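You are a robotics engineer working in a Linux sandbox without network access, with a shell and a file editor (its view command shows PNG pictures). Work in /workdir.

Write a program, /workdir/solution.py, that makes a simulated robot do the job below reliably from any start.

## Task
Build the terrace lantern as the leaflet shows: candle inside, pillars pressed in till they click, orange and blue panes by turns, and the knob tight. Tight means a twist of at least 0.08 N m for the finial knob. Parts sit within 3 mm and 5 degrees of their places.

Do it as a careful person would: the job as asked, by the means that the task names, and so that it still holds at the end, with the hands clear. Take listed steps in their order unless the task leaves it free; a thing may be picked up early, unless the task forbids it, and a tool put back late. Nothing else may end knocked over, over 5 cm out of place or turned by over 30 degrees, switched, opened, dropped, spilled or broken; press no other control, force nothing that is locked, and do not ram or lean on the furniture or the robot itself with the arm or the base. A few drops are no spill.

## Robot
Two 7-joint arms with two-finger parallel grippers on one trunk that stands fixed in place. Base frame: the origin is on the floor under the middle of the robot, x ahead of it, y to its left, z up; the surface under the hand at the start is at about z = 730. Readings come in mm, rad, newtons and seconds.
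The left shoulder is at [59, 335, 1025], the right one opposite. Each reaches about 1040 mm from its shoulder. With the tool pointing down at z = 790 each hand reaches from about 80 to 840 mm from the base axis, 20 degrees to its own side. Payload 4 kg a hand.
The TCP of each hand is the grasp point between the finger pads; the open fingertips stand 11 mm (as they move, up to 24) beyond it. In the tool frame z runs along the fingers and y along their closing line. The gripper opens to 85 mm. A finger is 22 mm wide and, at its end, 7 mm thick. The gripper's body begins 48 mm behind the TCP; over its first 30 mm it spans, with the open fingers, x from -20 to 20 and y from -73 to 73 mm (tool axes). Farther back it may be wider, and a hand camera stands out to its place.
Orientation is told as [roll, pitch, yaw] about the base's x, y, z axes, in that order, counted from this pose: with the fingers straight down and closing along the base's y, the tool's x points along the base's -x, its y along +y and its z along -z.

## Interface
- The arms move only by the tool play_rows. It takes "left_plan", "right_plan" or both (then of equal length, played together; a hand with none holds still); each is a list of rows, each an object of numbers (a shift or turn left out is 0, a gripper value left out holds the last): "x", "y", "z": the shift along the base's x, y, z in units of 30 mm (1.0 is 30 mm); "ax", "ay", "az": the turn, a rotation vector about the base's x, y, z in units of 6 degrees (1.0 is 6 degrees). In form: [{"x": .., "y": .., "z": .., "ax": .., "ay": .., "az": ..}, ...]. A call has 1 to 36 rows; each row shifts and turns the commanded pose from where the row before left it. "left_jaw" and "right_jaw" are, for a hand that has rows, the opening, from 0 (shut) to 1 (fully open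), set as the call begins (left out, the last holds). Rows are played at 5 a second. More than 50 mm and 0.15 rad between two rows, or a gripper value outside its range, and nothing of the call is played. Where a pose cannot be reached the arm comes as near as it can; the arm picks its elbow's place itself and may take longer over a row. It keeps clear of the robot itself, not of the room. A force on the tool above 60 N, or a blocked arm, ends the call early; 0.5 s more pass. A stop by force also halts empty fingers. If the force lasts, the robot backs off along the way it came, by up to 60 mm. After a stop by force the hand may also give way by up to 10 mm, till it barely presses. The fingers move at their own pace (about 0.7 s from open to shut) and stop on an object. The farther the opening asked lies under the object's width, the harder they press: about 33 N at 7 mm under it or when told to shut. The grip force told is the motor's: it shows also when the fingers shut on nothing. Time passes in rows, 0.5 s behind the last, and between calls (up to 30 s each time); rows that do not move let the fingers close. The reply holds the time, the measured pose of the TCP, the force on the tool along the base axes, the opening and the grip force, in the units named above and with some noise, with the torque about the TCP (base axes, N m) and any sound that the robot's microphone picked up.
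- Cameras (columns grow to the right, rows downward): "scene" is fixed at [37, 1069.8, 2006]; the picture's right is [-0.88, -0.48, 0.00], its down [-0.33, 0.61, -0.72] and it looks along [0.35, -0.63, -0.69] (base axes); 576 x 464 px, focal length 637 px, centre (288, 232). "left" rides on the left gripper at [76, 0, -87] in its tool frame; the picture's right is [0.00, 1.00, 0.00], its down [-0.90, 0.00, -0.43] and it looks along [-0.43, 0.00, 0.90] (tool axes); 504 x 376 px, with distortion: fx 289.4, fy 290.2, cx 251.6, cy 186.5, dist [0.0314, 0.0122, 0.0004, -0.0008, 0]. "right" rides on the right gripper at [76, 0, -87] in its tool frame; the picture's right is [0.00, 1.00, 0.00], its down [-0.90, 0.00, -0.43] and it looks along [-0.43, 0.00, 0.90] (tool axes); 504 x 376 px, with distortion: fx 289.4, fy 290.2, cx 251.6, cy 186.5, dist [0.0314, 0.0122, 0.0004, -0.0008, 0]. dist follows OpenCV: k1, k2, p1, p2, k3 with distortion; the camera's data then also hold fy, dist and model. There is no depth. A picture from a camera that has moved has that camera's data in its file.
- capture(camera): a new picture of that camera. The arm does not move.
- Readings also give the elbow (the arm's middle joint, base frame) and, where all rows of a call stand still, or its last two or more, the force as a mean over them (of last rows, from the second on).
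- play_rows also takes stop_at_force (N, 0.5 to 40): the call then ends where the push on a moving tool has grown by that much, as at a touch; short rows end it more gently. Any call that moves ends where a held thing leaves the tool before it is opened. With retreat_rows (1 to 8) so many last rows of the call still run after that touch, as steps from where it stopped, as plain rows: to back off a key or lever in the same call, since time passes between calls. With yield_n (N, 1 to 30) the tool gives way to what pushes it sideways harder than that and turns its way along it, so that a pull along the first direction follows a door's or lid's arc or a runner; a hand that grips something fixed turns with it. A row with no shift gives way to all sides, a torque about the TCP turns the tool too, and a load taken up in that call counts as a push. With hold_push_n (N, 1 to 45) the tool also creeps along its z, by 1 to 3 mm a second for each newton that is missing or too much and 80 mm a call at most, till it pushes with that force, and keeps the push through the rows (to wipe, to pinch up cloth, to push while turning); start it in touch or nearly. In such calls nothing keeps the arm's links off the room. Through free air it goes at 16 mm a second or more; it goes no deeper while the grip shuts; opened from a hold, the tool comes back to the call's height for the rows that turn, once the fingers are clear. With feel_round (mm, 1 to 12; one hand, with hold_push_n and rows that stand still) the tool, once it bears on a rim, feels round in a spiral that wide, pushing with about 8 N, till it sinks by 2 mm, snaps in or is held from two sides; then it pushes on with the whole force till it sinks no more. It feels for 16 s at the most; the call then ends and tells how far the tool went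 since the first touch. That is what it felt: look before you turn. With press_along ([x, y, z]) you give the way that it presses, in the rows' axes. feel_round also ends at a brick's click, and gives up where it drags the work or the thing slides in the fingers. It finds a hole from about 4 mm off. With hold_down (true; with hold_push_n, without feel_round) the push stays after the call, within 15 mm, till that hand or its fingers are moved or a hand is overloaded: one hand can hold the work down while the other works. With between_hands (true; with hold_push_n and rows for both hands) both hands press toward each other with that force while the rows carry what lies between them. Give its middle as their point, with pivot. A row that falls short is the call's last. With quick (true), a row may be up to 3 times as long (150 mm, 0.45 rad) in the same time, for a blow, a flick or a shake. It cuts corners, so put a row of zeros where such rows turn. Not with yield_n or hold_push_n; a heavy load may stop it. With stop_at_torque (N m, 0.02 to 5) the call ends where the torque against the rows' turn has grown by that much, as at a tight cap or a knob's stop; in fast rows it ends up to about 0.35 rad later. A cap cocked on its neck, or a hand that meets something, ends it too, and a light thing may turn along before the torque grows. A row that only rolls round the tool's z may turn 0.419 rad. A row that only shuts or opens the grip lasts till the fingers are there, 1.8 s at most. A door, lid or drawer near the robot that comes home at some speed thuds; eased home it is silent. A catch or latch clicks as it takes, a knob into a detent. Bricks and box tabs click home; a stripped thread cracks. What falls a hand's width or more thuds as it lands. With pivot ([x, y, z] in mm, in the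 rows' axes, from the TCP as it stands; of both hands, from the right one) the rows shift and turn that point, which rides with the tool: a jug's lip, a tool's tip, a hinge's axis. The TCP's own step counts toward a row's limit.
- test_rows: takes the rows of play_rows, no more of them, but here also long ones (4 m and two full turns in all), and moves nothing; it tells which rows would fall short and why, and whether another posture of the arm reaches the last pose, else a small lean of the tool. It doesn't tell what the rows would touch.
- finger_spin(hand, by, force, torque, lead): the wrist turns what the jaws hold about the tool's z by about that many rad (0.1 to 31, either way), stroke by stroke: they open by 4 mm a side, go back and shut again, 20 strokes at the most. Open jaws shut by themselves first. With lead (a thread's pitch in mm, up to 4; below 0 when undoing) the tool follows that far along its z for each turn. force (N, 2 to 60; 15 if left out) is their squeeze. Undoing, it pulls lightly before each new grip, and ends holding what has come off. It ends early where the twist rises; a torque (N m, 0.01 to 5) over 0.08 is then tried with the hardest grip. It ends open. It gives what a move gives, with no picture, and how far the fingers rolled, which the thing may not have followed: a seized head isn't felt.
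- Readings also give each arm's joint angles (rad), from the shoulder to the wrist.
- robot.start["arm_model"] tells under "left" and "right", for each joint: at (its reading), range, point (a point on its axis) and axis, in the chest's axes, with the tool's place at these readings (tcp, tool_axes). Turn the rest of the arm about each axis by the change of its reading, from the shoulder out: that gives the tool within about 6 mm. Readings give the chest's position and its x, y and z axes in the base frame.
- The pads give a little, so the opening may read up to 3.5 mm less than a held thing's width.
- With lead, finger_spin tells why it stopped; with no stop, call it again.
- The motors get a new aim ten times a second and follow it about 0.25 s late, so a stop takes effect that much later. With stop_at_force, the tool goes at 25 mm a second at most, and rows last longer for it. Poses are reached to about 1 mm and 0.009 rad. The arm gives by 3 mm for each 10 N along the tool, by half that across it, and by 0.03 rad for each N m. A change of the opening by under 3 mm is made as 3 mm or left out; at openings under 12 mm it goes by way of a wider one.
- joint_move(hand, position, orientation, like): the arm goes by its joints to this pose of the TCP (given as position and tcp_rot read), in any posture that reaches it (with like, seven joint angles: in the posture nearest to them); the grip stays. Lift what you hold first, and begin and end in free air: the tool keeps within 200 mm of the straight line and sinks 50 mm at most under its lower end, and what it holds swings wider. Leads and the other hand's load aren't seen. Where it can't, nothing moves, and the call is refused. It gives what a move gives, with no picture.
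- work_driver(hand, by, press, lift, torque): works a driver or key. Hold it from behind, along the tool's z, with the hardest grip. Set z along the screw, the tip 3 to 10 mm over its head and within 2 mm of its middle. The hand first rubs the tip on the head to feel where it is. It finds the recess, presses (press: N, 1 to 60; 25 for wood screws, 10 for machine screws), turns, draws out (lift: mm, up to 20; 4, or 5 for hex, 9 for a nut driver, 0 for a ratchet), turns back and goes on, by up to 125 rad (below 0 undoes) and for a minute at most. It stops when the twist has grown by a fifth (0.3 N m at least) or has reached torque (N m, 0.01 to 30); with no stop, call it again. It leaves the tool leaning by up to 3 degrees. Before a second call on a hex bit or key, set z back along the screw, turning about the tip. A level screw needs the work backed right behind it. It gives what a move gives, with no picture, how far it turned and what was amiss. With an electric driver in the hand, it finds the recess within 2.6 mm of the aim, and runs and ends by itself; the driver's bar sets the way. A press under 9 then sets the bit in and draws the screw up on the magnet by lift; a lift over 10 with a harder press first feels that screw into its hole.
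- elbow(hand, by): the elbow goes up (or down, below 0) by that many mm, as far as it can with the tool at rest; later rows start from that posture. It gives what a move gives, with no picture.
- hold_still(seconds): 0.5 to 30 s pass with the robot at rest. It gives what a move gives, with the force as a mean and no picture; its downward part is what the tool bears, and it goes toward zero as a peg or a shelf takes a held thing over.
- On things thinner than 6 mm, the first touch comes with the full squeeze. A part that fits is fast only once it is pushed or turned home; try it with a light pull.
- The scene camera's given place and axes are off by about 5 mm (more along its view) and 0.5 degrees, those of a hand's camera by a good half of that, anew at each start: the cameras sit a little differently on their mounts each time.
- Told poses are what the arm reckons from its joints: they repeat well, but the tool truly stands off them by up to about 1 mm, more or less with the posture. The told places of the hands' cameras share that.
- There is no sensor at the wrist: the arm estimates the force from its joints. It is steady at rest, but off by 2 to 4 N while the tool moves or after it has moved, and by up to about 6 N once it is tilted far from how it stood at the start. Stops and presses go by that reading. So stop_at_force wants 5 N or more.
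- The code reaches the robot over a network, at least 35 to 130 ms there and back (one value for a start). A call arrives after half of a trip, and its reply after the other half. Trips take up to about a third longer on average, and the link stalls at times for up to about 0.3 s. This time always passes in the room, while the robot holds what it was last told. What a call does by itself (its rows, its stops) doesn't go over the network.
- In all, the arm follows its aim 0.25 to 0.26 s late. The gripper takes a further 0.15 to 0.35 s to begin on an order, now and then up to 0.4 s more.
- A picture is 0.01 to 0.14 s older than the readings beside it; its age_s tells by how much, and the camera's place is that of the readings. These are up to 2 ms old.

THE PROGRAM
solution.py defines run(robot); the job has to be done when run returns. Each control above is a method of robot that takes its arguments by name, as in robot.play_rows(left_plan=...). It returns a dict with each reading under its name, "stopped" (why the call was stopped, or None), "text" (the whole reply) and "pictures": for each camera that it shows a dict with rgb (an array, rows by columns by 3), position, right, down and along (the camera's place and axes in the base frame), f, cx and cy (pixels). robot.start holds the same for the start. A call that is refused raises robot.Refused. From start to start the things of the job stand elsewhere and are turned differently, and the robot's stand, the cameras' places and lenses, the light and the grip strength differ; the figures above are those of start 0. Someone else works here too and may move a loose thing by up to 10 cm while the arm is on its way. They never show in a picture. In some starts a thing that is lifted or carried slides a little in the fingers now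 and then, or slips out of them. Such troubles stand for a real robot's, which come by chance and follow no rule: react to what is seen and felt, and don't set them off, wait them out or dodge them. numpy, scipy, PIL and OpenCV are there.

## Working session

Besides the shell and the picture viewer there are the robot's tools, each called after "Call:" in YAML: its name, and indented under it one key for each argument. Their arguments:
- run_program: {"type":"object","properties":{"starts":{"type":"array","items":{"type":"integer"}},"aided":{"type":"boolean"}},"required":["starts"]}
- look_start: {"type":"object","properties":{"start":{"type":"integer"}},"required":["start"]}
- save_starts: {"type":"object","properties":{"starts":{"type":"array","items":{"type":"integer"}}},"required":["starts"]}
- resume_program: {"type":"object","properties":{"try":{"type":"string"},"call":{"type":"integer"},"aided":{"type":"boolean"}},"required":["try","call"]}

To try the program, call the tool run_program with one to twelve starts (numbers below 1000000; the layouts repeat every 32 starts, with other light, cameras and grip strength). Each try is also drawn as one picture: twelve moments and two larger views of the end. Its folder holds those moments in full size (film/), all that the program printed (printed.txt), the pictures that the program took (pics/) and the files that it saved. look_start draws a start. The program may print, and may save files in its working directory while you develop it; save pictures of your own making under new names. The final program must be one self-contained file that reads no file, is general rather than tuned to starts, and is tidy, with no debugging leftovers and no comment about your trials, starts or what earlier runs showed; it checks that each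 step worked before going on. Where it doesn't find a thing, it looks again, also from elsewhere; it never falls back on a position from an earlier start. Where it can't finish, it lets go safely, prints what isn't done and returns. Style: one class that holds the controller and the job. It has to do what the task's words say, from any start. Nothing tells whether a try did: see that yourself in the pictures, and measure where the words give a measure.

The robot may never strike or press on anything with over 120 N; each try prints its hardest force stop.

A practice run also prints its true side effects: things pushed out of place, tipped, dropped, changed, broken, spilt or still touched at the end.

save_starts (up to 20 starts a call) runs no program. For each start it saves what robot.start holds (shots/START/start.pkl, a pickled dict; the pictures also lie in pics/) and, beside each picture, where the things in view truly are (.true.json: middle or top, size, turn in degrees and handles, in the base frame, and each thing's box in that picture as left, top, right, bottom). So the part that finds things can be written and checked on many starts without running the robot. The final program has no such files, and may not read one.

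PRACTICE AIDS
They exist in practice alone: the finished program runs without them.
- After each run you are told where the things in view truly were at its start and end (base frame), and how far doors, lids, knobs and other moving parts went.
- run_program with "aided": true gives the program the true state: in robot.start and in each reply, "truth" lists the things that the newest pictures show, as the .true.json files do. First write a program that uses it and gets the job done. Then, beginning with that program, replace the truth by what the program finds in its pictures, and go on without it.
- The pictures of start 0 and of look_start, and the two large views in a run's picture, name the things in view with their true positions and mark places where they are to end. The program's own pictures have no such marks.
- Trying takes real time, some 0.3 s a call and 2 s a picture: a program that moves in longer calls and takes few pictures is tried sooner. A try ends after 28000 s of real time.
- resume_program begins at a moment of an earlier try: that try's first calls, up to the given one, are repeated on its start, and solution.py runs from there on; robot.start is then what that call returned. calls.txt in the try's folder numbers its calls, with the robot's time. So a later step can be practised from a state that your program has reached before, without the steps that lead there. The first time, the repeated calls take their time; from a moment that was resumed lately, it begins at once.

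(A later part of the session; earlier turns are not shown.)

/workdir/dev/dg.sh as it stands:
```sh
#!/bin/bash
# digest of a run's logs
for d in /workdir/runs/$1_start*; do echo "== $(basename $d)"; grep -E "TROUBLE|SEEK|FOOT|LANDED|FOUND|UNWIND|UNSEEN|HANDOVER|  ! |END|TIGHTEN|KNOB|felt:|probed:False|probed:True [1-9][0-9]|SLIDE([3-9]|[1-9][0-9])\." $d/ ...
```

```bash
cd /workdir/dev; ./dg.sh 035 190 | grep -v "probed:True" | grep -v "went since" | grep -v "^[0-9]* knob.*flip$"; grep -h UNWIND -A1 ../runs/035_*/log.txt
```

```text
== 035_start275
395 oranE r91/30>0/30 #26 d[ 0.3 -0.4] s0.94 gap45.6/30N #27 FOOT-0.2@[-1.2  0.3] #28 FOOT-1.6@[-2.7 -1.3] end[-1.  -0.8 11.5] LANDED:True
989 TIGHTEN right 25 90 #41 ...##..#.....#.###..##...#!#!!!#!!##
995 END cpu 34
== 035_start280
52   SEEK candle None #16
79   FOUND [700. 264. 770.] y0 t0 s0.85
129 cup l-45/20>-30/20 #21 d[-0.9  0.5] s0.95 gap38.4/25N at[ 0.1 -0.   2.5] #22 SLIDE0.4 RIM[ 0.1 -0.   2.5] felt:True end[ 1.   0.6 -0.6]
938 TIGHTEN right 20 120 #44 .........##..#........#
943 END cpu 37
== 035_start281
90     ! l [747.6 239.2 899.7] ['stopped in row 5 (left hand): the held thing left the tool
94 TROUBLE cup l15/20>-15/20 #16 d[-0.7 -0.6] s1.00 gap38.4/26N RECOVER gap27.2 at[748. 239. 900.] LANDED:False #17 d[ 4.8 -4.4] s1.00 stopped in row 5 (left hand): the held thing left the t
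122   SEEK candle [749.85350813 315.31995559 770.        ] #20
127   FOUND [743. 225. 770.] y0 t0 s1.00
127 cand l0/20>-15/20 #19 UNSEEN
404 oranE l-90/30>-0/30 #29 d[0.  1.7] s0.94 gap45.6/25N #30 FOOT0.2@[-1.1  0. ] #31 FOOT-0.6@[-2.1 -0.4] #32 FOOT-1.6@[-2.8 -0.6] #33 FOOT-2.6@[-3.2  0.5] #34 FOOT-1.4@[-1.7  0.6] end[-0.3 
1026 TIGHTEN left 25 90 #48 ....................#......##!!#
1032 END cpu 31
== 035_start282
256 pill r30/25>30/25 #21 d[ 0.6 -0.1] s0.76 gap10.0/29N at[ 0.4  0.7 11. ] #22 SLIDE0.6 RIM[ 0.4  0.7 11. ] felt:True c end[-0.5  1.2 -0.6]
398 oranE r89/30>-0/30 #26 d[0.1 0.5] s0.94 gap45.6/28N #27 FOOT-0.4@[-1.5  0.3] #28 FOOT-1.4@[-2.6 -1.2] #29 FOOT-2.0@[-2.7  1. ] end[-0.6  0.8 11.5] LANDED:True
1024 TIGHTEN right 25 90 #44 .#......###.......#....#.!!!!#.!#
1030 END cpu 36
== 035_start283
335   SEEK pillar [ 699.1 -109.   811.5] #26
340   FOUND [ 585. -186.  770.] y370 t98 s0.87
340 TROUBLE pill r15/16>15/16 #23 d[1.1 0.1] s0.69 gap9.8/25N at[-0.7  0.3 12.6] #24 SLIDE1.3 RIM[-0.7  0.3 12.6] felt:False  F16:1 F24:20 F32:18 RECOVER gap9.8 at[ 699. -109.  812.] #25 UNS
368   SEEK pillar [ 553.4 -193.   796.4] #30
374   FOUND [ 572. -165.  766.] y54 t109 s0.89
374 TROUBLE ~pill l-120/25>120/-73 #28 d[-0.3 -1.2] s0.96 gap0.0/15N RECOVER gap0.0 at[ 553. -193.  796.] LANDED:False #29 UNSEEN the pillar is not in the fingers
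389     ! l [ 562.6 -187.   791.3] ['heard: thud']
391     ! l [ 562.4 -186.9  815.4] ['heard: thud, thud']
404     ! r [ 611.    -1.6 1107.1] ['heard: thud', 'stopped in row 14 (left hand): the held thing left the tool
418   SEEK pillar [605.3  13.7 999.7] #34
425   FOUND [783. 230. 750.] y323 t90 s0.93
425 TROUBLE ~pill l-76/12>120/-97 #32 d[ 1.7 -2. ] s0.93 gap9.8/25N HANDOVER r30/20>15/20 flip RECOVER gap0.0 at[ 605.   14. 1000.] flip LANDED:False #33 UNSEEN stopped in row 14 (left hand)
485 ~pill l-37/12>-60/102 #36 d[1.  0.3] s0.89 gap9.8/25N HANDOVER r30/30>30/30 #37 d[-0.9  1. ] s1.00 gap9.8/25N at[ 0.2 -0.2  7.3] #38 SLIDE-0.9 RIM[ 0.2 -0.2  7.3] felt:False c end[-0.7 -
780   SEEK knob [ 568.18517805 -119.39753489  757.        ] #52
850 TROUBLE knob l-60/50>120/-40 #51 UNSEEN the knob is not to be seen
854 END cpu 56
== 035_start284
249 pill r14/25>15/25 #20 d[0.8 1.4] s0.79 gap9.5/28N at[ 0.1 -0.  10.6] #21 SLIDE-0.7 RIM[ 0.1 -0.  10.6] felt:True c end[ 0.6  0.3 -1. ]
410 oranE r90/30>-0/30 #26 d[-0.6 -0.2] s0.63 gap45.6/28N #27 FOOT1.6@[-1.3 -0.1] #28 FOOT-2.4@[-4.2 -0.3] end[-1.7  0.5 10.9] LANDED:True
1050 TIGHTEN right 25 90 #42 .....#..#......!.#.##.#...##!#!#!#
1056 END cpu 33
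== 035_start285
948 TIGHTEN right 20 120 #40 ..................#!#!!!!#
954 END cpu 33
== 035_start286
341 oranE l91/25>-0/25 #24 d[0.2 1.5] s0.91 gap45.6/23N #25 FOOT-1.0@[-1.2 -0.3] end[-0.1 -0.1 12.2] LANDED:True
874 TIGHTEN left 20 120 #40 .#......##.#..#.#..####
879 END cpu 29
== 035_start287
380 oranE l-92/25>0/25 #25 d[-1.7  1.1] s1.00 gap45.6/34N #26 FOOT0.0@[-1.2  0.3] #27 FOOT-1.2@[-2.6 -0.7] #28 FOOT-1.0@[-2.2 -0.8] end[-1.2 -0.3 11. ] LANDED:True
597     ! l [606.1  36.1 794.1] ['stopped in row 5 (left hand): the held thing left the tool
604   SEEK knob [606.1  36.1 794.1] #42
610   FOUND [630.  40. 757.] y143 t90 s0.98
610 TROUBLE knob l-30/50>135/-40 #40 d[-0.2 -0.5] s1.00 gap23.6/35N RECOVER gap11.5 at[606.  36. 794.] LANDED:False #41 UNSEEN stopped in row 5 (left hand): the held thing left the tool
946 TIGHTEN left 25 120 #47 ..................#!##!#!##
952 END cpu 33
== 035_start289
865 TIGHTEN right 20 120 #39 .......#.#.........!.!!#!!#
871 END cpu 30
== 035_start294
918 TIGHTEN right 20 120 #40 ..................###.
924 END cpu 34
== 035_start310
548   SEEK cowl [ 5.785e+02 -7.000e-01  7.700e+02] #35
553   FOUND [594.  54. 750.] y0 t0 s1.00
553 TROUBLE cowl r48/12>30/12 #33 d[-0.1  0.3] s1.00 gap31.9/1N RECOVER gap31.9 at[578.  -1. 770.] LANDED:False #34 UNSEEN the cowl is not in the fingers
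905 TIGHTEN right 20 120 #42 ..................###!#
911 END cpu 32
```

```bash
cd /workdir/dev; wc -l q*.py; cat q0.py q1.py
```

```text
  203 q0.py
  137 q1.py
  246 q2.py
  163 q3.py
  496 q4.py
 1245 total
"""Builds the terrace lantern in the leaflet's order: cup, candle, pillars, panes, roof, cowl, knob.

Lengths are in mm, angles in degrees, places in the robot's base frame.
"""
from collections import namedtuple
from contextlib import suppress
from itertools import permutations, product
from types import SimpleNamespace

import cv2
import numpy as np
from scipy.ndimage import gaussian_filter1d, map_coordinates
from scipy.optimize import least_squares
from scipy.spatial import ConvexHull, cKDTree
from scipy.spatial.transform import Rotation

HANDS = ("left", "right")
SIDES = {"left": 1, "right": -1}
X, Y, UP = np.eye(3)
STILL = np.zeros(6)
BOARD, EDGE = 745.0, 155.0              # the work board: height of its top, and where before the base its edge begins
RING, APOTHEM, RIM = 58.0, 50.2, 765.0  # the base: radius of its sockets and of its slots, height of their rim
THREAD, TWIST = 7 * 360, 0.35           # how far the knob turns on its stud at the most; the twist (N m) that ends a stroke
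UPPER_ARM, FOREARM, WRIST, REACH = 421.0, 314.0, 309.5, 722.0
POSTURE = [0, 0.5, 0, 1.4, 0, 1.0, 0]   # the joint angles (rad) of an arm that is not wound up
CAMERA, GAZE = np.array([76.0, 0.0, -87.0]), np.array([-0.43, 0.0, 0.903])  # the hand camera in the tool frame


def turn(axis, degrees):
    return Rotation.from_rotvec(np.radians(degrees) * axis).as_matrix()


def heading(degrees):
    return np.array([np.cos(np.radians(degrees)), np.sin(np.radians(degrees)), 0.0])


def bearing(vector):
    return np.degrees(np.arctan2(vector[1], vector[0]))


def wrap(degrees, period=360):
    return (degrees + period / 2) % period - period / 2


def at(point, z):
    return np.array([point[0], point[1], z], float)


def apart(one, other):
    return np.hypot(one[0] - other[0], one[1] - other[1])


def frame(yaw, tilt):
    """Axes whose z is tilted towards `yaw` and whose y is level."""
    ahead, (cos, sin, _) = heading(yaw), heading(tilt)
    return np.array([cos * ahead - sin * UP, heading(yaw + 90), sin * ahead + cos * UP]).T


def tool(yaw, lean):
    """Tool axes with the camera towards `yaw` and the fingers leaning that way."""
    return frame(yaw, -lean) * [1, -1, -1]


def rings(*levels, sides=24):
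    """Corners of a convex body made of (radius, height) rings round the z axis."""
    return np.array([radius * heading(360 * (k + 0.5) / sides) + z * UP for radius, z in levels for k in range(sides)])


def slab(x, y, z):
    return np.array(list(product((-x, x), (-y, y), (-z, z))), float)


PILLAR = [rings((4.2, -39.5), (4.2, 31), sides=12), rings((5, 31), (5, 51.5), sides=12),
          rings((2.8, -51.5), (2.8, -39.5), sides=12)]
PANE = [slab(1.5, 23, 52)]
PILLAR_TOP, PANE_TOP = [rings((5, 50), (5, 51.5), sides=12)], [slab(1.5, 23, 0.3) + 51.7 * UP]

# A rack: the parts that it holds, what shows of one, their seats, and its wooden frame.
Rack = namedtuple("Rack", "kinds shown seats wood")
RACKS = {
    "pillar rack": Rack(["pillar"] * 6, rings((4.4, -34), (4.8, 51.5), sides=12),
                        [x * X + y * Y for x in (-30, 30) for y in (-60, 0, 60)],
                        [slab(12, 85, 10) + x * X - 44.5 * UP for x in (-30, 30)]),
    "pane rack": Rack(["orange pane"] * 3 + ["blue pane"] * 3, slab(1.5, 23, 42) + 10 * UP,
                      [x * X for x in range(-95, 96, 38)], [slab(118, 33, 12) - 40 * UP]),
}
FILLED = {kind: [rack.shown + seat for seat in rack.seats] for kind, rack in RACKS.items()}

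# The kit: colour, convex pieces about the middle, period of the turn about z (0 if round), and the ways in which
# a thing may rest, as (height of the middle, tilt): upright, propped on the board's edge, or on its side.
KIT = {
    "base": ("dark", [rings((69, -10), (69, -6), (63, 10), sides=6)], 60, [(755, 0)]),
    "pillar rack": ("brass", FILLED["pillar rack"], 180, [(799.5, 0)]),
    "pane rack": ("glass", FILLED["pane rack"], 180, [(797, 0)]),
    "cup": ("brass", [rings((20, -11), (20, 11))], 0, [(756, 0), (751, 38)]),
    "candle": ("wax", [rings((15, -25), (15, 25))], 0, [(770, 0), (760, 90)]),
    "pillar": ("brass", PILLAR, 0, [(750, 90), (796.5, 0)]),
    "orange pane": ("orange", PANE, 180, [(746.5, 90), (797, 0)]),
    "blue pane": ("blue", PANE, 180, [(746.5, 90), (797, 0)]),
    "roof": ("dark", [rings((69.3, -41), (69.3, -32.5), (16, 2), sides=6), rings((14, 2), (14, 22.5)),
                      rings((3, 22.5), (3, 41), sides=8)], 60, [(786, 0)]),
    "cowl": ("copper", [rings((22, -4.5), (22, -1), (6.5, 4.5))], 0, [(749.5, 0), (746, 35)]),
    "knob": ("brass", [rings((6, -6), (10.9, -2.2), (10.9, 7.5), (2, 15.3)), rings((6.2, -15.8), (6.2, -6))], 0, [(757, 90)]),
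}
REDDISH = {"brass", "orange", "copper"}

# A grip: the part's width, the opening before it, the gripped point's height over the part's middle and its
# distance from the pad's two lowest edges, the best lean, the hand's yaws about the part (None if free), how far the
# fingertips may feel on for the board, how far above its seat the part is let go, what the hand's camera sees, and
# how much the width may be off. A grip with much play serves only to lay a part down elsewhere.
Grip = namedtuple("Grip", "width opening height inset lean yaws feel drop shown play", defaults=(None, 0, 0, None, 3))
PANE_GRIPS = [Grip(3, 22, 39, 10, 28, (90, 270), shown=PANE_TOP, play=1.5), Grip(46, 60, 50.5, 5.5, 25, (0, 180), drop=12)]
GRIPS = {
    "cup": [Grip(39, 58, 4.5, 7, 20)],
    "candle": [Grip(30, 50, 13, 8, 20)],
    "pillar": [Grip(9.6, 30, 14, 10, 20)],
    "orange pane": PANE_GRIPS,
    "blue pane": PANE_GRIPS,
    "roof": [Grip(28, 48, 15, 7.5, 20)],
    "cowl": [Grip(43.5, 52, 2.6, 6, 12, feel=4)],
    "knob": [Grip(23.6, 42, 3, 8, 50), Grip(28, 46, 1, 8, 20, [yaw for yaw in range(0, 360, 30) if yaw % 180], play=7)],
}
FLAT_GRIPS = [Grip(46, 55, height, 1.3, 0, feel=4) for height in (-5, -22, -38)]
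FALLEN_GRIPS = {
    "candle": [Grip(30, 42 + 0.6 * skew, height, 8, 0, (skew, -skew, 180 + skew, 180 - skew))
               for height, skew in product((-8, -16), (0, 20))],
    "pillar": [Grip(9.6, 22 + 0.7 * skew, height, 4, 0, (skew, -skew, 180 + skew, 180 - skew), feel=4)
               for height, skew in product((-8, -22, -34), (0, 25, 50))],
    "orange pane": FLAT_GRIPS,
    "blue pane": FLAT_GRIPS,
}

# A seat: height of the seated part's middle, and how much higher at least the part stands when it has missed the seat.
SEATS = {"cup": (760, 3.5), "candle": (778, 18), "pillar": (804, 12), "orange pane": (801, 16), "blue pane": (801, 16),
         "roof": (888, 5), "cowl": (915.3, 16), "knob": (942, 3)}


def model(kind, place, yaw=0.0, tilt=0.0):
    """A thing of the kit; a tilted one leans its top towards `yaw`. `slack` tells what a fit may change."""
    colour, pieces, period, _ = KIT[kind]
    slack = np.array([30, 30, 0, 40 * bool(period or tilt), 7 * (0 < tilt < 60)])
    return SimpleNamespace(kind=kind, colour=colour, pieces=pieces, period=period, place=place, yaw=yaw, tilt=tilt,
                           slack=slack, rim=0.0, score=0.0, laid=False, failed=())


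def seated(kind, place, yaw=0.0):
    """A part as it stands in the lantern."""
    height, rim = SEATS[kind]
    return altered(model(kind, at(place, height), yaw), rim=rim)


def fallen(part):
    return part.kind in FALLEN_GRIPS and part.tilt > 60


def reverse(part):
    """A lying part end for end."""
    return altered(part, yaw=part.yaw + 180, tilt=180 - part.tilt)


def others(parts, part):
    return [other for other in parts if other.kind != part.kind or np.linalg.norm(other.place - part.place) > 1]


def altered(part, **changes):
    return SimpleNamespace(**{**vars(part), **changes})


def placed(part, points):
    return part.place + points @ frame(part.yaw, part.tilt).T


def corners(part):
    return placed(part, np.vstack(part.pieces))


class Trouble(Exception):
    """A step did not work, but may be tried again."""


class Stuck(Trouble):
    """The arm's joints do not let the hand go on."""


class Defeat(Exception):
    """The job cannot be finished."""


class Lantern:
    def __init__(self, robot):
        self.robot = robot
        self.state = robot.start
        self.hand = "left"
        self.aims = {hand: self.pose(hand) for hand in HANDS}
        arms = self.state["arm_model"]
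        self.shoulders = {hand: np.add(self.state["chest position"], arms[hand]["point"][1]) for hand in HANDS}
        self.roll_signs = {hand: np.sign(np.dot(arms[hand]["axis"][6], arms[hand]["tool_axes"][2])) for hand in HANDS}
        self.mounts = {hand: np.zeros(6) for hand in HANDS}
        self.bases = {}     # the base, as each hand finds it
        self.wood = {}      # the board's colour, as each camera shows it
        self.loose = []     # parts still to be fitted
        self.fixed = []     # the base, the racks and the parts fitted
        self.clicked = False

    # ------------------------------------------------------------------ moving

    def pose(self, hand=None):
        hand = hand or self.hand
        axes = Rotation.from_euler("xyz", self.state[hand + "_tcp_rot"]).as_matrix() * [-1, 1, -1]
        return np.array(self.state[hand + "_position"], float), axes

    @property
    def aim(self):
        return self.aims[self.hand]

    @property
    def gap(self):
        return self.state[self.hand + "_finger_gap"]

    def play(self, steps, opening=None, touching=False, **options):
        """Plays steps (shift, rotation vector in rad) and keeps track of the commanded pose. True if all of them ran."""
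        if opening is not None:
            options[self.hand + "_jaw"] = float(np.clip(opening / 85, 0, 1))
        for first in range(0, len(steps), 36):
            chunk = np.array(steps[first:first + 36])
            rows = np.c_[chunk[:, :3] / 30, np.degrees(chunk[:, 3:]) / 6].tolist()
            plan = [dict(zip(("x", "y", "z", "ax", "ay", "az"), row)) for row in rows]
            self.state = self.robot.play_rows(**{self.hand + "_plan": plan}, **options)
            self.clicked |= "heard: snap" in self.state["text"]
            place, axes = self.aim
            for step in chunk:
                place, axes = place + step[:3], Rotation.from_rotvec(step[3:]).as_matrix() @ axes
            now, now_axes = self.aims[self.hand] = self.pose()
            if any(words in str(self.state["stopped"]) for words in ("left the tool", "passed its limit")):
                raise Trouble(self.state["stopped"])
            if self.state["stopped"] or "out of reach" in self.state["text"] or "feel_round" in options:
                return False
            if not touching:
                share = 0.2 if np.linalg.norm(now - place) < 1.8 else 1.0
                error = Rotation.from_matrix(now_axes @ axes.T).as_rotvec()
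                place, axes = place + share * (now - place), Rotation.from_rotvec(share * error).as_matrix() @ axes
            self.aims[self.hand] = place, axes
        return True

    @staticmethod
    def steps(start, end, stride=40.0):
        shift = end[0] - start[0]
        angle = Rotation.from_matrix(end[1] @ start[1].T).as_rotvec()
        count = int(max(1, np.ceil(np.linalg.norm(shift) / stride), np.ceil(np.linalg.norm(angle) / 0.13)))
        return [np.r_[shift, angle] / count] * count

    def go(self, place, axes=None, stride=40.0, **options):
        return self.play(self.steps(self.aim, (place, self.aim[1] if axes is None else axes), stride), **options)

    def move(self, *poses, stride=40.0, **options):
        """Goes through free air by way of these poses, and makes sure that the hand has come to the last one."""
        legs = zip((self.aim,) + poses, poses)
        self.play([step for start, end in legs for step in self.steps(start, end, stride)] + [STILL], **options)
        for _ in range(3):
            place, axes = self.pose()
            if np.linalg.norm(place - poses[-1][0]) < 2.5 and np.abs(axes - poses[-1][1]).max() < 0.03:
                return
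            self.go(*poses[-1], stride=20)
        raise Stuck("the hand does not get to its place")

    def rise(self, height, stride=40.0, **options):
        place = self.aim[0]
        if place[2] < height - 1:
            self.go(at(place, height), stride=stride, **options)

    def travel(self, place, axes, hang=28.0, **options):
        """Goes to a pose over the top of everything, with a load that hangs so far under the TCP."""
        height = self.ceiling(hang)
        (here, facing), over = self.aim, (at(place, max(place[2], height)), axes)
        try:
            self.move(*[(at(here, height), facing)] * int(here[2] < height - 1), over, **options)
        except Stuck:
            self.unwind(axes, hang)
            self.move(over, **options)
        if place[2] < height:
            self.move((place, axes), **options)

    def unwind(self, axes, hang):
        """Takes the hand to free air and turns the arm's joints back to their plain posture there."""
        place = at(self.shoulders[self.hand] * [0, 0.8, 0] + 540 * X, self.ceiling(hang) + 70)
        self.rise(place[2] - 60, stride=25)
        self.go(place, stride=25)
        angles = Rotation.from_matrix(axes * [-1, 1, -1]).as_euler("xyz")
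        try:
            self.state = self.robot.joint_move(hand=self.hand, position=place.tolist(), orientation=angles.tolist(), like=POSTURE)
        except self.robot.Refused as refusal:
            raise Trouble("the arm cannot be turned back") from refusal
        self.aims[self.hand] = self.pose()

    def lower(self, height, force=5.0, stride=4.0):
        """Feels its way down to a height. True if it touches something first."""
        return not self.go(at(self.aim[0], height), stride=stride, stop_at_force=force)

    def grasp(self, opening):
        self.play([STILL], opening, touching=True)

    def roll(self, degrees):
        count = int(np.ceil(abs(degrees) / 23))
        self.play([np.r_[0, 0, 0, self.aim[1][:, 2] * np.radians(degrees / count)]] * count + [STILL])

    def flip(self):
        """Rolls the hand by half a turn, the way on which the last joint has room."""
        self.roll(-180 * self.roll_signs[self.hand] * (np.sign(self.state[self.hand + "_joint angles"][6]) or 1))

    def unflip(self):
        """Rolls the hand back if its camera hangs under it."""
        axes = self.aim[1]
        if axes[2, 0] < -0.4:
            self.flip()

    def swing(self, centre, degrees, stride, **options):
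        """Turns the hand about the upright line through a point."""
        count = int(np.ceil(abs(degrees) / stride))
        path = [centre + turn(UP, angle) @ (self.aim[0] - centre) for angle in np.linspace(0, degrees, count + 1)]
        return self.play([np.r_[step, np.radians(degrees / count) * UP] for step in np.diff(path, axis=0)], **options)

    def park(self):
        self.travel(np.array([470, 490 * SIDES[self.hand], 1010]), tool(0, 5), 40, opening=85)

    def use(self, hand):
        if hand != self.hand:
            self.park()
            self.hand = hand
        if np.abs(self.state[hand + "_joint angles"][:5:2]).max() > 1.7:
            self.unwind(tool(0, 25), 28)

    def face(self, target, spot):
        """Brings the hand to where a target stands at `spot` in the tool frame, as upright as it can reach."""
        yaw = bearing(target - self.shoulders[self.hand])
        for lean in range(25, 62, 3):
            axes = tool(yaw, lean)
            place = target - axes @ spot
            if np.linalg.norm(self.arm(self.hand, place, axes)) < REACH - 7:
                break
        self.travel(place, axes, opening=85)
```

```bash
cd /workdir/dev; cat q2.py q3.py
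```

```text
    # ------------------------------------------------------------------ seeing

    @staticmethod
    def body(opening):
        """The hand as balls (x, y, z, radius) in the tool frame."""
        tip, side = Lantern.fingertip(opening), opening / 2
        finger = [(x, side + 4, tip - z, 5.5) for x in (-6, 6) for z in (5.5, 13, 21)]
        finger += [(0, side + 8, tip - 32, 13), (0, side + 12, tip - 46, 16), (0, 40 + opening / 7, -60, 22), (0, 18, -72, 26)]
        balls = finger + [(x, -y, z, r) for x, y, z, r in finger]
        balls += [(0, 0, z, 43) for z in range(-105, -320, -35)]
        return np.array(balls + [(82, 0, -100, 30), (55, 25, -155, 30), (55, -25, -155, 30)], float)

    @staticmethod
    def fingertip(opening):
        """How far the fingertips stand beyond the TCP."""
        return np.interp(opening, [0, 24, 40, 46, 60, 85], [24, 23.6, 22.2, 21.3, 18.6, 11])

    def see(self):
        return self.develop(self.hand, self.robot.capture(camera=self.hand)["pictures"][self.hand], self.pose(), self.gap)

    def develop(self, hand, shot, pose, opening):
        """Turns a picture into maps of the kit's colours, which are judged against the board's wood."""
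        lens = np.array([[shot["f"], 0, shot["cx"]], [0, shot.get("fy", shot["f"]), shot["cy"]], [0, 0, 1]])
        bend = np.array(shot.get("dist", np.zeros(5)), float)
        rgb = cv2.GaussianBlur(cv2.undistort(shot["rgb"].astype(np.float32), lens, bend), (0, 0), 0.6)
        free = cv2.undistort(np.ones(rgb.shape[:2], np.float32), lens, bend)
        red, green, blue = (rgb[::3, ::3] + 1).reshape(-1, 3).T
        woody = (red > 1.08 * green) & (red < 1.5 * green) & (blue > 0.5 * green) & (blue < 0.88 * green) & (green > 80)
        if woody.mean() > 0.08 or hand not in self.wood:
            sample = np.c_[red, green, blue][woody] if woody.any() else np.array([[185, 150, 105]])
            self.wood[hand] = np.median(sample[sample[:, 1] >= np.percentile(sample[:, 1], 30)], axis=0)
        logs = np.log((rgb + 3) / (self.wood[hand] + 2)).astype(np.float32)
        light = logs[..., 1]
        warm, cool = logs[..., 0] - light, logs[..., 2] - light
        hue = warm + 0.12 * cool

        def ramp(value, low, high):
            return np.clip((value - low) / (high - low), 0, 1)

        maps = {
            "brass": ramp(cool, -0.08, -0.4) * ramp(hue, 0.23, 0.16),
            "orange": ramp(cool, 0, -0.15) * ramp(hue, 0.06, 0.16) * ramp(light, -1.3, -1),
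            "copper": ramp(hue, 0.08, 0.3) * ramp(cool, -0.75, -0.5),
            "blue": np.maximum(ramp(cool, 0.3, 0.6), 0.7 * ramp(cool, 0.08, 0.25) * ramp(warm, -0.36, -0.26) * ramp(light, -1, -0.8)),
            "wax": ramp(cool, 0.04, 0.17) * ramp(warm, -0.36, -0.26) * ramp(light, -0.6, -0.35),
            "dark": ramp(np.exp(logs[..., 0]), 0.7, 0.4) * ramp(cool, -0.25, -0.1) * ramp(cool, 0.55, 0.4),
            "light": np.exp(light),
            "bright": rgb.max(axis=2),
        }
        maps["glass"] = np.maximum(maps["orange"], maps["blue"])
        left, _, right = np.linalg.svd(np.c_[shot["right"], shot["down"], shot["along"]])
        view = SimpleNamespace(hand=hand, lens=lens, axes=left @ right, place=np.array(shot["position"], float), maps=maps)
        sphere = np.vstack([rings((1, 0), sides=12) @ turn(axis, 90) for axis in np.eye(3)])
        for *centre, radius in self.body(opening)[:20]:
            ball = centre + (radius + 2.5) * sphere
            ball[:, 1] = np.clip(ball[:, 1], *np.sort(np.sign(centre[1]) * np.array([opening / 2, 99])))
            pixels = self.project(self.projection(view), pose[0] + ball @ pose[1].T)
            cv2.fillConvexPoly(free, cv2.convexHull(np.round(pixels).astype(np.int32)), 0)
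        view.free = (free > 0.99).astype(np.float32)
        return view

    def projection(self, view, mount=None):
        mount = self.mounts[view.hand] if mount is None else mount
        axes = view.axes @ Rotation.from_rotvec(mount[3:]).as_matrix()
        return view.lens @ axes.T @ np.c_[np.eye(3), -(view.place + view.axes @ mount[:3])]

    @staticmethod
    def project(matrix, points):
        seen = points @ matrix[:, :3].T + matrix[:, 3]
        return seen[..., :2] / np.maximum(seen[..., 2:], 1.0)

    @staticmethod
    def sample(image, pixels):
        return map_coordinates(image, [pixels[..., 1], pixels[..., 0]], order=1, mode="constant")

    def outline(self, matrix, pieces, spacing):
        """Points of convex pieces that lie on their common silhouette, with its outward normals in the picture."""
        flats = [self.project(matrix, piece).astype(np.float32) for piece in pieces]
        orders = [cv2.convexHull(flat, returnPoints=False)[:, 0] for flat in flats]
        points, normals = [], []
        for piece, flat, order in zip(pieces, flats, orders):
            loop = np.r_[order, order[0]]
            sides = np.diff(flat[loop], axis=0)
            ends = np.r_[0, np.cumsum(np.linalg.norm(sides, axis=1) + 1e-6)]
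            marks = np.linspace(0, ends[-1], int(np.clip(ends[-1] / spacing, 16, 160)), endpoint=False) + 0.01
            side = np.minimum(np.searchsorted(ends, marks) - 1, len(sides) - 1)
            length = np.diff(ends)[side, None]
            share = (marks - ends[side])[:, None] / length
            mine = piece[loop[side]] * (1 - share) + piece[loop[side + 1]] * share
            outward = sides[side] @ np.array([[0, -1], [1, 0]]) / length
            keep = np.ones(len(mine), bool)
            for other, other_order in zip(flats, orders):
                if other is not flat:
                    probes = (self.project(matrix, mine) + 2 * outward).tolist()
                    keep &= [cv2.pointPolygonTest(other[other_order], probe, False) < 0 for probe in probes]
            points.append(mine[keep])
            normals.append(outward[keep])
        return np.vstack(points), np.vstack(normals)

    def edges(self, view, part, span):
        """Where the part's colour ends near its expected outline: points, normals, offsets in pixels, strengths."""
        matrix = self.projection(view)
        points, normals = self.outline(matrix, [placed(part, piece) for piece in part.pieces], 2.5)
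        offsets = np.arange(-span - 2, span + 2.1, 0.5)
        pixels = self.project(matrix, points)[:, None] + offsets[:, None] * normals[:, None]
        profile = self.sample(view.maps[part.colour], pixels)
        total = np.cumsum(np.c_[np.zeros(len(profile)), profile], axis=1)
        drop = (total[:, 4:-5] - total[:, :-9] - total[:, 9:] + total[:, 5:-4]) / 4
        best = np.argmax(drop * (1 - 0.5 * (offsets[4:-4] / span) ** 2), axis=1)
        window = np.maximum(drop, 0) ** 4 * (np.abs(np.arange(drop.shape[1]) - best[:, None]) <= 3) + 1e-12
        seen = self.sample(view.free, pixels).min(axis=1) > 0.99
        strength = np.clip(drop[np.arange(len(drop)), best], 0, 1)
        return SimpleNamespace(matrix=matrix, points=points[seen], normals=normals[seen], share=seen.mean(),
                               offset=(window @ offsets[4:-4] / window.sum(axis=1))[seen], strength=strength[seen])

    def fit(self, guess, views, spans=(12, 8, 5, 3, 2.5)):
        """Moves a part till its outline lies on its colour's edges. Its score tells how much of the outline does."""
        part, moved, swell = altered(guess), np.zeros(5), 0.0
        prior = (np.r_[part.slack, 0.3] + 1e-6) ** -2.0
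        for span in spans:
            rows, offsets, weights = [], [], []
            for view in views:
                edge = self.edges(view, part, span)
                pixels, arms = self.project(edge.matrix, edge.points), np.radians(edge.points - part.place)
                ways = X, Y, UP, np.cross(UP, arms), np.cross(heading(part.yaw + 90), arms)
                shifts = [(self.project(edge.matrix, edge.points + 1e-3 * way) - pixels) * 1e3 for way in ways]
                rows.append(np.c_[np.sum(shifts * edge.normals[None], axis=2).T, np.ones(len(arms))])
                offsets.append(edge.offset)
                weights.append(edge.strength ** 2)
            rows, offsets, weights = np.vstack(rows), np.concatenate(offsets), np.concatenate(weights)
            misfit = offsets - swell
            for width in (span / 2, span / 4, 0.4 + span / 10):
                weighted = rows.T * weights / (1 + (misfit / width) ** 2)
                step = np.linalg.solve(weighted @ rows + np.diag(prior), weighted @ offsets - prior * np.r_[moved, 0])
                misfit = offsets - rows @ step
            moved, swell = moved + step[:5] * (part.slack > 0), step[5]
            part.place, part.yaw, part.tilt = guess.place + moved[:3], guess.yaw + moved[3], guess.tilt + moved[4]
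        scores = []
        for view in views:
            edge = self.edges(view, part, 2.5)
            tolerance = max(1.3, 0.55 * view.lens[0, 0] / np.linalg.norm(part.place - view.place))
            hits = np.minimum(edge.strength / 0.35, 1) * (np.abs(edge.offset - np.clip(swell, -1, 1)) < tolerance)
            scores += [hits.mean()] if edge.share > 0.4 else []
        part.score = np.mean(sorted(scores)[-2:]) if scores else 0.0
        return part

    def without(self, view, kind):
        """A view with the known parts blanked out that could be taken for a kind of part."""
        colour, free = KIT[kind][0], view.free.copy()
        for part in self.loose + self.fixed:
            if part.kind not in RACKS and (part.colour == colour or {part.colour, colour} <= REDDISH):
                for piece in part.pieces:
                    hull = cv2.convexHull(np.round(self.project(self.projection(view), placed(part, piece))).astype(np.int32))
                    cv2.polylines(cv2.fillConvexPoly(free, hull, 0), [hull], True, 0, 2)
        return altered(view, free=free)

    def search(self, kind, views):
        """The places at which a kind of thing shows in these views, best first."""
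        colour, pieces, period, rests = KIT[kind]
        corner, cell, size = np.array([440.0, -480.0]), 3.0, (190, 350)
        layers = [(np.dstack([view.maps[colour] * view.free, view.free]), self.projection(view)) for view in views]
        probes = np.vstack([piece.mean(0) + share * (piece - piece.mean(0))[np.linspace(0, len(piece) - 1, count, dtype=int)]
                            for piece in pieces for share, count in ((0.75, 4 + 8 // len(pieces)), (0.3, 2))])
        width = max(np.ptp(np.vstack(pieces)[:, 1]), 16)
        found = []
        for height, tilt in rests:
            yaws = range(0, 360, 15) if tilt == 90 else [180] if tilt else range(0, period or 1, 10)
            covers = []
            for yaw in yaws:
                total = np.zeros((*size[::-1], 2), np.float32)
                for point, (layer, matrix) in product(placed(model(kind, at(corner, height), yaw, tilt), probes), layers):
                    grid = np.c_[np.r_[cell * X, 0], np.r_[cell * Y, 0], np.r_[point, 1]]
                    total += cv2.warpPerspective(layer, matrix @ grid, size, flags=cv2.INTER_LINEAR | cv2.WARP_INVERSE_MAP)
                cover = total[..., 0] / (total[..., 1] + len(probes) / 4)
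                covers.append(cv2.GaussianBlur(cover, (0, 0), 0.8) - cv2.GaussianBlur(cover, (0, 0), 0.7 * width / cell))
            cover, best_yaw = np.max(covers, axis=0), np.argmax(covers, axis=0)
            for _ in range(8 if width < 50 else 4):
                _, peak, _, (column, row) = cv2.minMaxLoc(cover)
                cv2.circle(cover, (column, row), int(max(18, 0.6 * width) / cell), 0, -1)
                for yaw in yaws[best_yaw[row, column]] + np.array([0, 180] if tilt == 90 else [0, 30] if period == 60 else [0]):
                    guess = model(kind, at(corner + cell * np.array([column, row]), height), yaw, tilt)
                    if peak > 0.1 and (not guess.slack[4] or guess.place[0] < self.bases["left"].place[0] - EDGE):
                        found.append(self.fit(self.fit(guess, views, (30, 30, 20, 20, 12)) if period == 60 else guess, views))
        return self.ranked(found)

    @staticmethod
    def ranked(parts):
        """The believable ones of some fits, best first."""
        believable = (part for part in parts if part.score > 0.55 and not (part.slack[4] and part.tilt < 15))
        return sorted(believable, key=lambda part: -part.score)

    def unpack(self, rack, views):
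        """The parts that stand in a rack; the bluest ones come last."""
        kinds, shown, seats, _ = RACKS[rack.kind]
        top = np.array(list(product([0], (-12, 0, 12), (42, 46, 50))))

        def blueness(seat):
            return sum(self.sample((view.maps["blue"] - view.maps["orange"]) * view.free,
                                   self.project(self.projection(view), placed(rack, seat + top))).sum() for view in views)

        parts = [model(kind, placed(rack, seat), rack.yaw) for kind, seat in zip(kinds, sorted(seats, key=blueness))]
        return [self.fit(altered(part, pieces=[shown]), views, (3,)) for part in parts]

    @staticmethod
    def sockets(base):
        return np.array([at(base.place + RING * heading(base.yaw + 30 + 60 * k), RIM) for k in range(6)])

    def spot_sockets(self, view, base, span):
        """Pixels of the base's six sockets, each a dark hole in a lighter ring, and how plainly they show."""
        matrix, light = self.projection(view), view.maps["light"]
        circle = rings((1, 0))
        floor = np.median(self.sample(light, self.project(matrix, at(base.place, 749) + 32 * circle)))
        light = np.minimum(light / (floor + 1e-3), 1.3)
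        pixels, plainness = [], []
        for socket in self.sockets(base):
            best = self.project(matrix, socket)
            ring, *hole = (self.project(matrix, socket + radius * circle) - best for radius in (4.9, 3.0, 1.5))
            for stride, count in ((0.5, 2 * span), (0.1, 5)):
                tries = best + stride * np.mgrid[-count:count + 1, -count:count + 1].reshape(2, -1, 1).transpose(1, 2, 0)
                contrast = self.sample(light, tries + ring).mean(1) - self.sample(light, tries + np.vstack(hole)).mean(1)
                best = tries[contrast.argmax(), 0]
            pixels.append(best)
            plainness.append(contrast.max() * (self.sample(view.free, best + ring).min() > 0.99))
        return np.array(pixels), np.array(plainness)

    def calibrate(self, base, views):
        """Finds how the camera sits on its hand, and where the base stands, from the sockets in several views."""
        def moved(change):
            return altered(base, place=base.place + at(change, 0), yaw=base.yaw + change[2])

        def misfit(unknown):
            sockets = self.sockets(moved(unknown[6:]))
            errors = [(self.project(self.projection(view, unknown[:6]), sockets) - pixels) * (plain[:, None] > 0.12)
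                      for view, (pixels, plain) in zip(views, spots)]
            return np.r_[np.ravel(errors), unknown[:6] / [6, 6, 12, 0.02, 0.02, 0.02]]

        unknown = np.r_[self.mounts[self.hand], 0, 0, 0]
        for _ in range(2):
            spots = [self.spot_sockets(view, self.fit(base, [view]), 3) for view in views]
            result = least_squares(misfit, unknown, loss="soft_l1", x_scale="jac")
            unknown = result.x
            self.mounts[self.hand] = unknown[:6]
        if np.median(np.abs(result.fun)) > 0.8:
            raise Trouble("the base's sockets do not show plainly")
        return moved(unknown[6:])

    # ------------------------------------------------------------------ planning

    def ceiling(self, hang, scene=None):
        """The height at which the TCP carries a load over everything."""
        return max((corners(part)[:, 2].max() for part in scene or self.loose + self.fixed), default=860) + 10 + hang

    @staticmethod
    def obstacles(parts):
        """Points on the surfaces of parts; the base is open in its middle."""
        mixes = np.array([(i, j, 16 - i - j) for i in range(17) for j in range(17 - i)]) / 16
        clouds = []
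        for part in parts:
            points = np.vstack([(mixes @ piece[ConvexHull(piece).simplices]).reshape(-1, 3) for piece in part.pieces])
            points = points[np.unique(np.round(points / 3), axis=0, return_index=True)[1]]
            clouds.append(placed(part, points[np.hypot(*points[:, :2].T) > 47] if part.kind == "base" else points))
        return cKDTree(np.vstack(clouds))

    def arm(self, hand, place, axes):
        """From the shoulder to the wrist."""
        return place - WRIST * axes[:, 2] - self.shoulders[hand]

    def strain(self, hand, place, yaw, lean, height, balls, obstacles):
        """How awkward a pose is, with the way up from it to a height; infinite if the hand cannot take it."""
        axes = tool(yaw, lean)
        arm = self.arm(hand, place, axes)
        spans = np.linalg.norm([arm, arm + max(height - place[2], 0) * UP], axis=1)
        twist = abs(wrap(yaw - bearing(arm)))
        if spans.min() < 290 or spans.max() > REACH or SIDES[hand] * arm[1] < -540:
            return np.inf
        if not (100 <= twist <= 160 if lean < -25 else twist <= 125):
            return np.inf
        centres = place + balls[:, :3] @ axes.T
        floor = np.where(balls[:, 3] > 14, centres[:, 2] - BOARD, np.inf)
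        room = np.min(np.minimum(obstacles.query(centres, distance_upper_bound=60)[0], floor) - balls[:, 3])
        if room < 1:
            return np.inf
        droop = np.degrees(np.arccos((FOREARM ** 2 + spans[0] ** 2 - UPPER_ARM ** 2) / (2 * FOREARM * spans[0])))
        forearm = frame(bearing(arm), droop - np.degrees(np.arcsin(arm[2] / spans[0])))[:, 0]
        bend = np.degrees(np.arccos(np.clip(forearm @ axes[:, 2], -1, 1)))
        return (0.3 * max(spans.max() - 695, 0) + 0.5 * max(22 - bend, 0) + max(bend - 95, 0) + 2 * max(8 - room, 0)
                + 0.05 * (abs(twist - 135) if lean < -25 else twist))

    @staticmethod
    def hold(plan, part, yaw, lean):
        """The pose in which the hand holds a part by the plan's grip."""
        axes = tool(yaw, lean)
        return placed(part, plan.grip.height * UP) - axes @ plan.held, axes

    def plan(self, part, goal, scene, hands=HANDS):
        """The easiest way to bring a part to a goal with one hand and grip, or None."""
        best, obstacles = None, self.obstacles(others(scene, part))
        for hand, grip in product(hands, (FALLEN_GRIPS if fallen(part) else GRIPS)[part.kind]):
            if goal.rim and grip.play > 3:
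                continue
            balls, point = self.body(grip.opening), placed(part, grip.height * UP)
            held = np.array([grip.inset - 11, 0, self.fingertip(grip.width) - grip.inset])
            hang = max(28, (1 if fallen(part) else 2) * np.vstack(part.pieces)[:, 2].max() + np.linalg.norm(held))
            way = SimpleNamespace(hand=hand, part=part, goal=goal, grip=grip, held=held, hang=hang, onward=None)
            height, known = self.ceiling(hang, scene), {}

            def strain(thing, yaw, lean):
                key = id(thing), round(wrap(yaw)), round(lean)
                if key not in known:
                    place = self.hold(way, thing, yaw, lean)[0] + grip.drop * bool(thing.rim) * UP
                    known[key] = self.strain(hand, place, yaw, lean, height, balls, obstacles)
                return known[key]

            sides = grip.yaws or ((0, 180) if part.tilt else range(0, 360, 15))
            for side, lean in product(sides, (0, 6, 12, 16, 20, 25, 30, 35, 40, 45, 50, 55)):
                yaw, skew = part.yaw + side, wrap(side, 180) * fallen(part)
                last_lean = lean + (part.tilt - goal.tilt) * heading(side - skew)[0]
                steepest = 31 if grip.drop else 51
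                if not (-105 < last_lean < 136 if fallen(part) else -16 < last_lean < steepest or -46 < last_lean < -34):
                    continue
                if skew and obstacles.query(point + (corners(part) - point) @ turn(UP, -skew))[0].min() < 3:
                    continue
                first = strain(part, yaw, lean) + 4 * (hand != self.hand) + 0.2 * abs(skew)
                first += 40 * bool(grip.drop) + 25 * (grip.play > 3)
                first += 0.5 * abs(lean - grip.lean if goal.rim or fallen(part) else last_lean - 8)
                first += 15 * sum(hand == tried and abs(wrap(yaw - angle)) < 20 for tried, angle in part.failed)
                for last_yaw in goal.yaw + side - skew + np.arange(0, 360, 360 if goal.tilt or fallen(part) else goal.period or 15):
                    cost, least = first + 0.03 * abs(wrap(last_yaw - yaw, 180)), best.cost if best else np.inf
                    if cost < least and cost + strain(goal, last_yaw, last_lean) < least:
                        best = altered(way, cost=cost + strain(goal, last_yaw, last_lean), side=side, lean=lean,
                                       last=(last_yaw, last_lean))
        return best

    @staticmethod
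    def easiest(plans):
        return min(filter(None, plans), key=lambda plan: plan.cost, default=None)

    def direct(self, part, goal, scene):
        """A plan that brings a part straight to its seat, or None. A propped part cannot be gripped well enough for that."""
        return None if 0 < part.tilt < 60 else self.plan(part, goal, scene)

    def stopover(self, part, goal, now, then):
        """A plan that lays a part on a free place of the board from which it can then be brought to its goal, or None."""
        (height, tilt), then = KIT[part.kind][3][0], others(then, part)
        obstacles = self.obstacles(others(now, part) + then)
        middle = self.bases["left"].place
        spots = [at(middle + [x, y, 0], BOARD + 10) for x in range(-125, 61, 15) for y in range(-165, 286, 15)]
        rooms = obstacles.query(spots)[0] - np.ptp(np.vstack(part.pieces)[:, 0]) / 2
        merit = np.minimum(rooms, 30) - 0.03 * np.array([apart(spot, part.place) + spot[0] for spot in spots])
        tried = []
        for index in np.argsort(-merit):
            if rooms[index] < 12 or len(tried) == 8 or any(apart(spots[index], spot) < 40 for spot in tried):
                continue
            tried.append(spots[index])
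            onward = [self.plan(altered(model(part.kind, at(spots[index], height), yaw, tilt), laid=True), goal, then)
                      for yaw in (range(90, 271, 30) if tilt else [part.yaw])]
            for way in sorted(filter(None, onward), key=lambda way: way.cost):
                plan = self.plan(part, way.part, now)
                if plan:
                    return plan
        return None

    def relay(self, part, goal, scene):
        """A plan in which one hand takes a fallen part up and holds it upright for the other hand, or None."""
        plans, place = [], at(self.bases["left"].place * [1, 0, 0] - 80 * X, 1030)
        scene, ends = others(scene, part), [part] + [reverse(part)] * ("pane" in part.kind)
        for (giver, taker), yaw, end in product(permutations(HANDS), (60, 80, 40), ends):
            offered = altered(model(part.kind, place, -SIDES[giver] * yaw), pieces=PILLAR_TOP if part.kind == "pillar" else part.pieces)
            offered.slack[2] = 4
            plan = self.plan(end, offered, scene, [giver])
            if plan:
                tcp, axes = self.hold(plan, offered, *plan.last)
                ball = rings((0.7, -0.7), (1, 0), (0.7, 0.7), sides=8)
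                pieces = [(centre + radius * ball) @ axes.T for *centre, radius in self.body(plan.grip.width)]
                plan.onward = self.plan(offered, goal, scene + [altered(offered, place=tcp, yaw=0, pieces=pieces)], [taker])
                if plan.onward:
                    plans.append(altered(plan, cost=plan.cost + plan.onward.cost))
        return self.easiest(plans)

    def early_move(self, goal, before):
        """A plan that fetches a part from where the parts to be fitted before it would bar the way, or None."""
        part = next(part for part in self.loose if part.kind == goal.kind)
        if part.laid:
            return None
        then = [other for other in self.loose if all(other.kind != step.kind for step in before)] + self.fixed + before
        plan = self.direct(part, goal, then) or self.stopover(part, goal, then, then)
        return None if plan and plan.cost < 18 else self.stopover(part, goal, self.loose + self.fixed, then)

    def next_move(self, goals):
        """A plan that brings a part to the first of the goals that are left, or a step nearer to it, or None."""
        goal, scene = goals[0], self.loose + self.fixed
        parts = [part for part in self.loose if part.kind == goal.kind]
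        plan = None
        if sum(step.kind == "pillar" for step in goals) == 6 and goal.kind == "pillar":
            plan = self.early_move(goals[-2], goals[:-2]) or self.early_move(goals[-1], goals[:-1])
        plan = plan or self.easiest(self.relay(part, goal, scene) for part in parts if fallen(part))
        plan = plan or self.easiest(self.direct(part, goal, scene) for part in parts if not fallen(part))
        if not plan and goal.kind in ("cup", "candle", "roof", "cowl", "knob") and not fallen(parts[0]):
            plan = self.stopover(parts[0], goal, scene, scene)
        return plan

    def stroke(self, knob):
        """Hand, lean and first and last yaw of the longest stroke with which the knob can be turned."""
        for half, lean, hand in product((60, 45, 30), range(15, 41, 5), sorted(HANDS, key=lambda hand: hand != self.hand)):
            middle = bearing(knob.place - self.shoulders[hand])
            if np.linalg.norm(self.arm(hand, knob.place + 45 * UP, tool(middle + half, lean))) < REACH - 5 and lean <= 85 - half:
                return hand, lean, middle + half, middle - half
        raise Defeat("the knob is out of reach")
```

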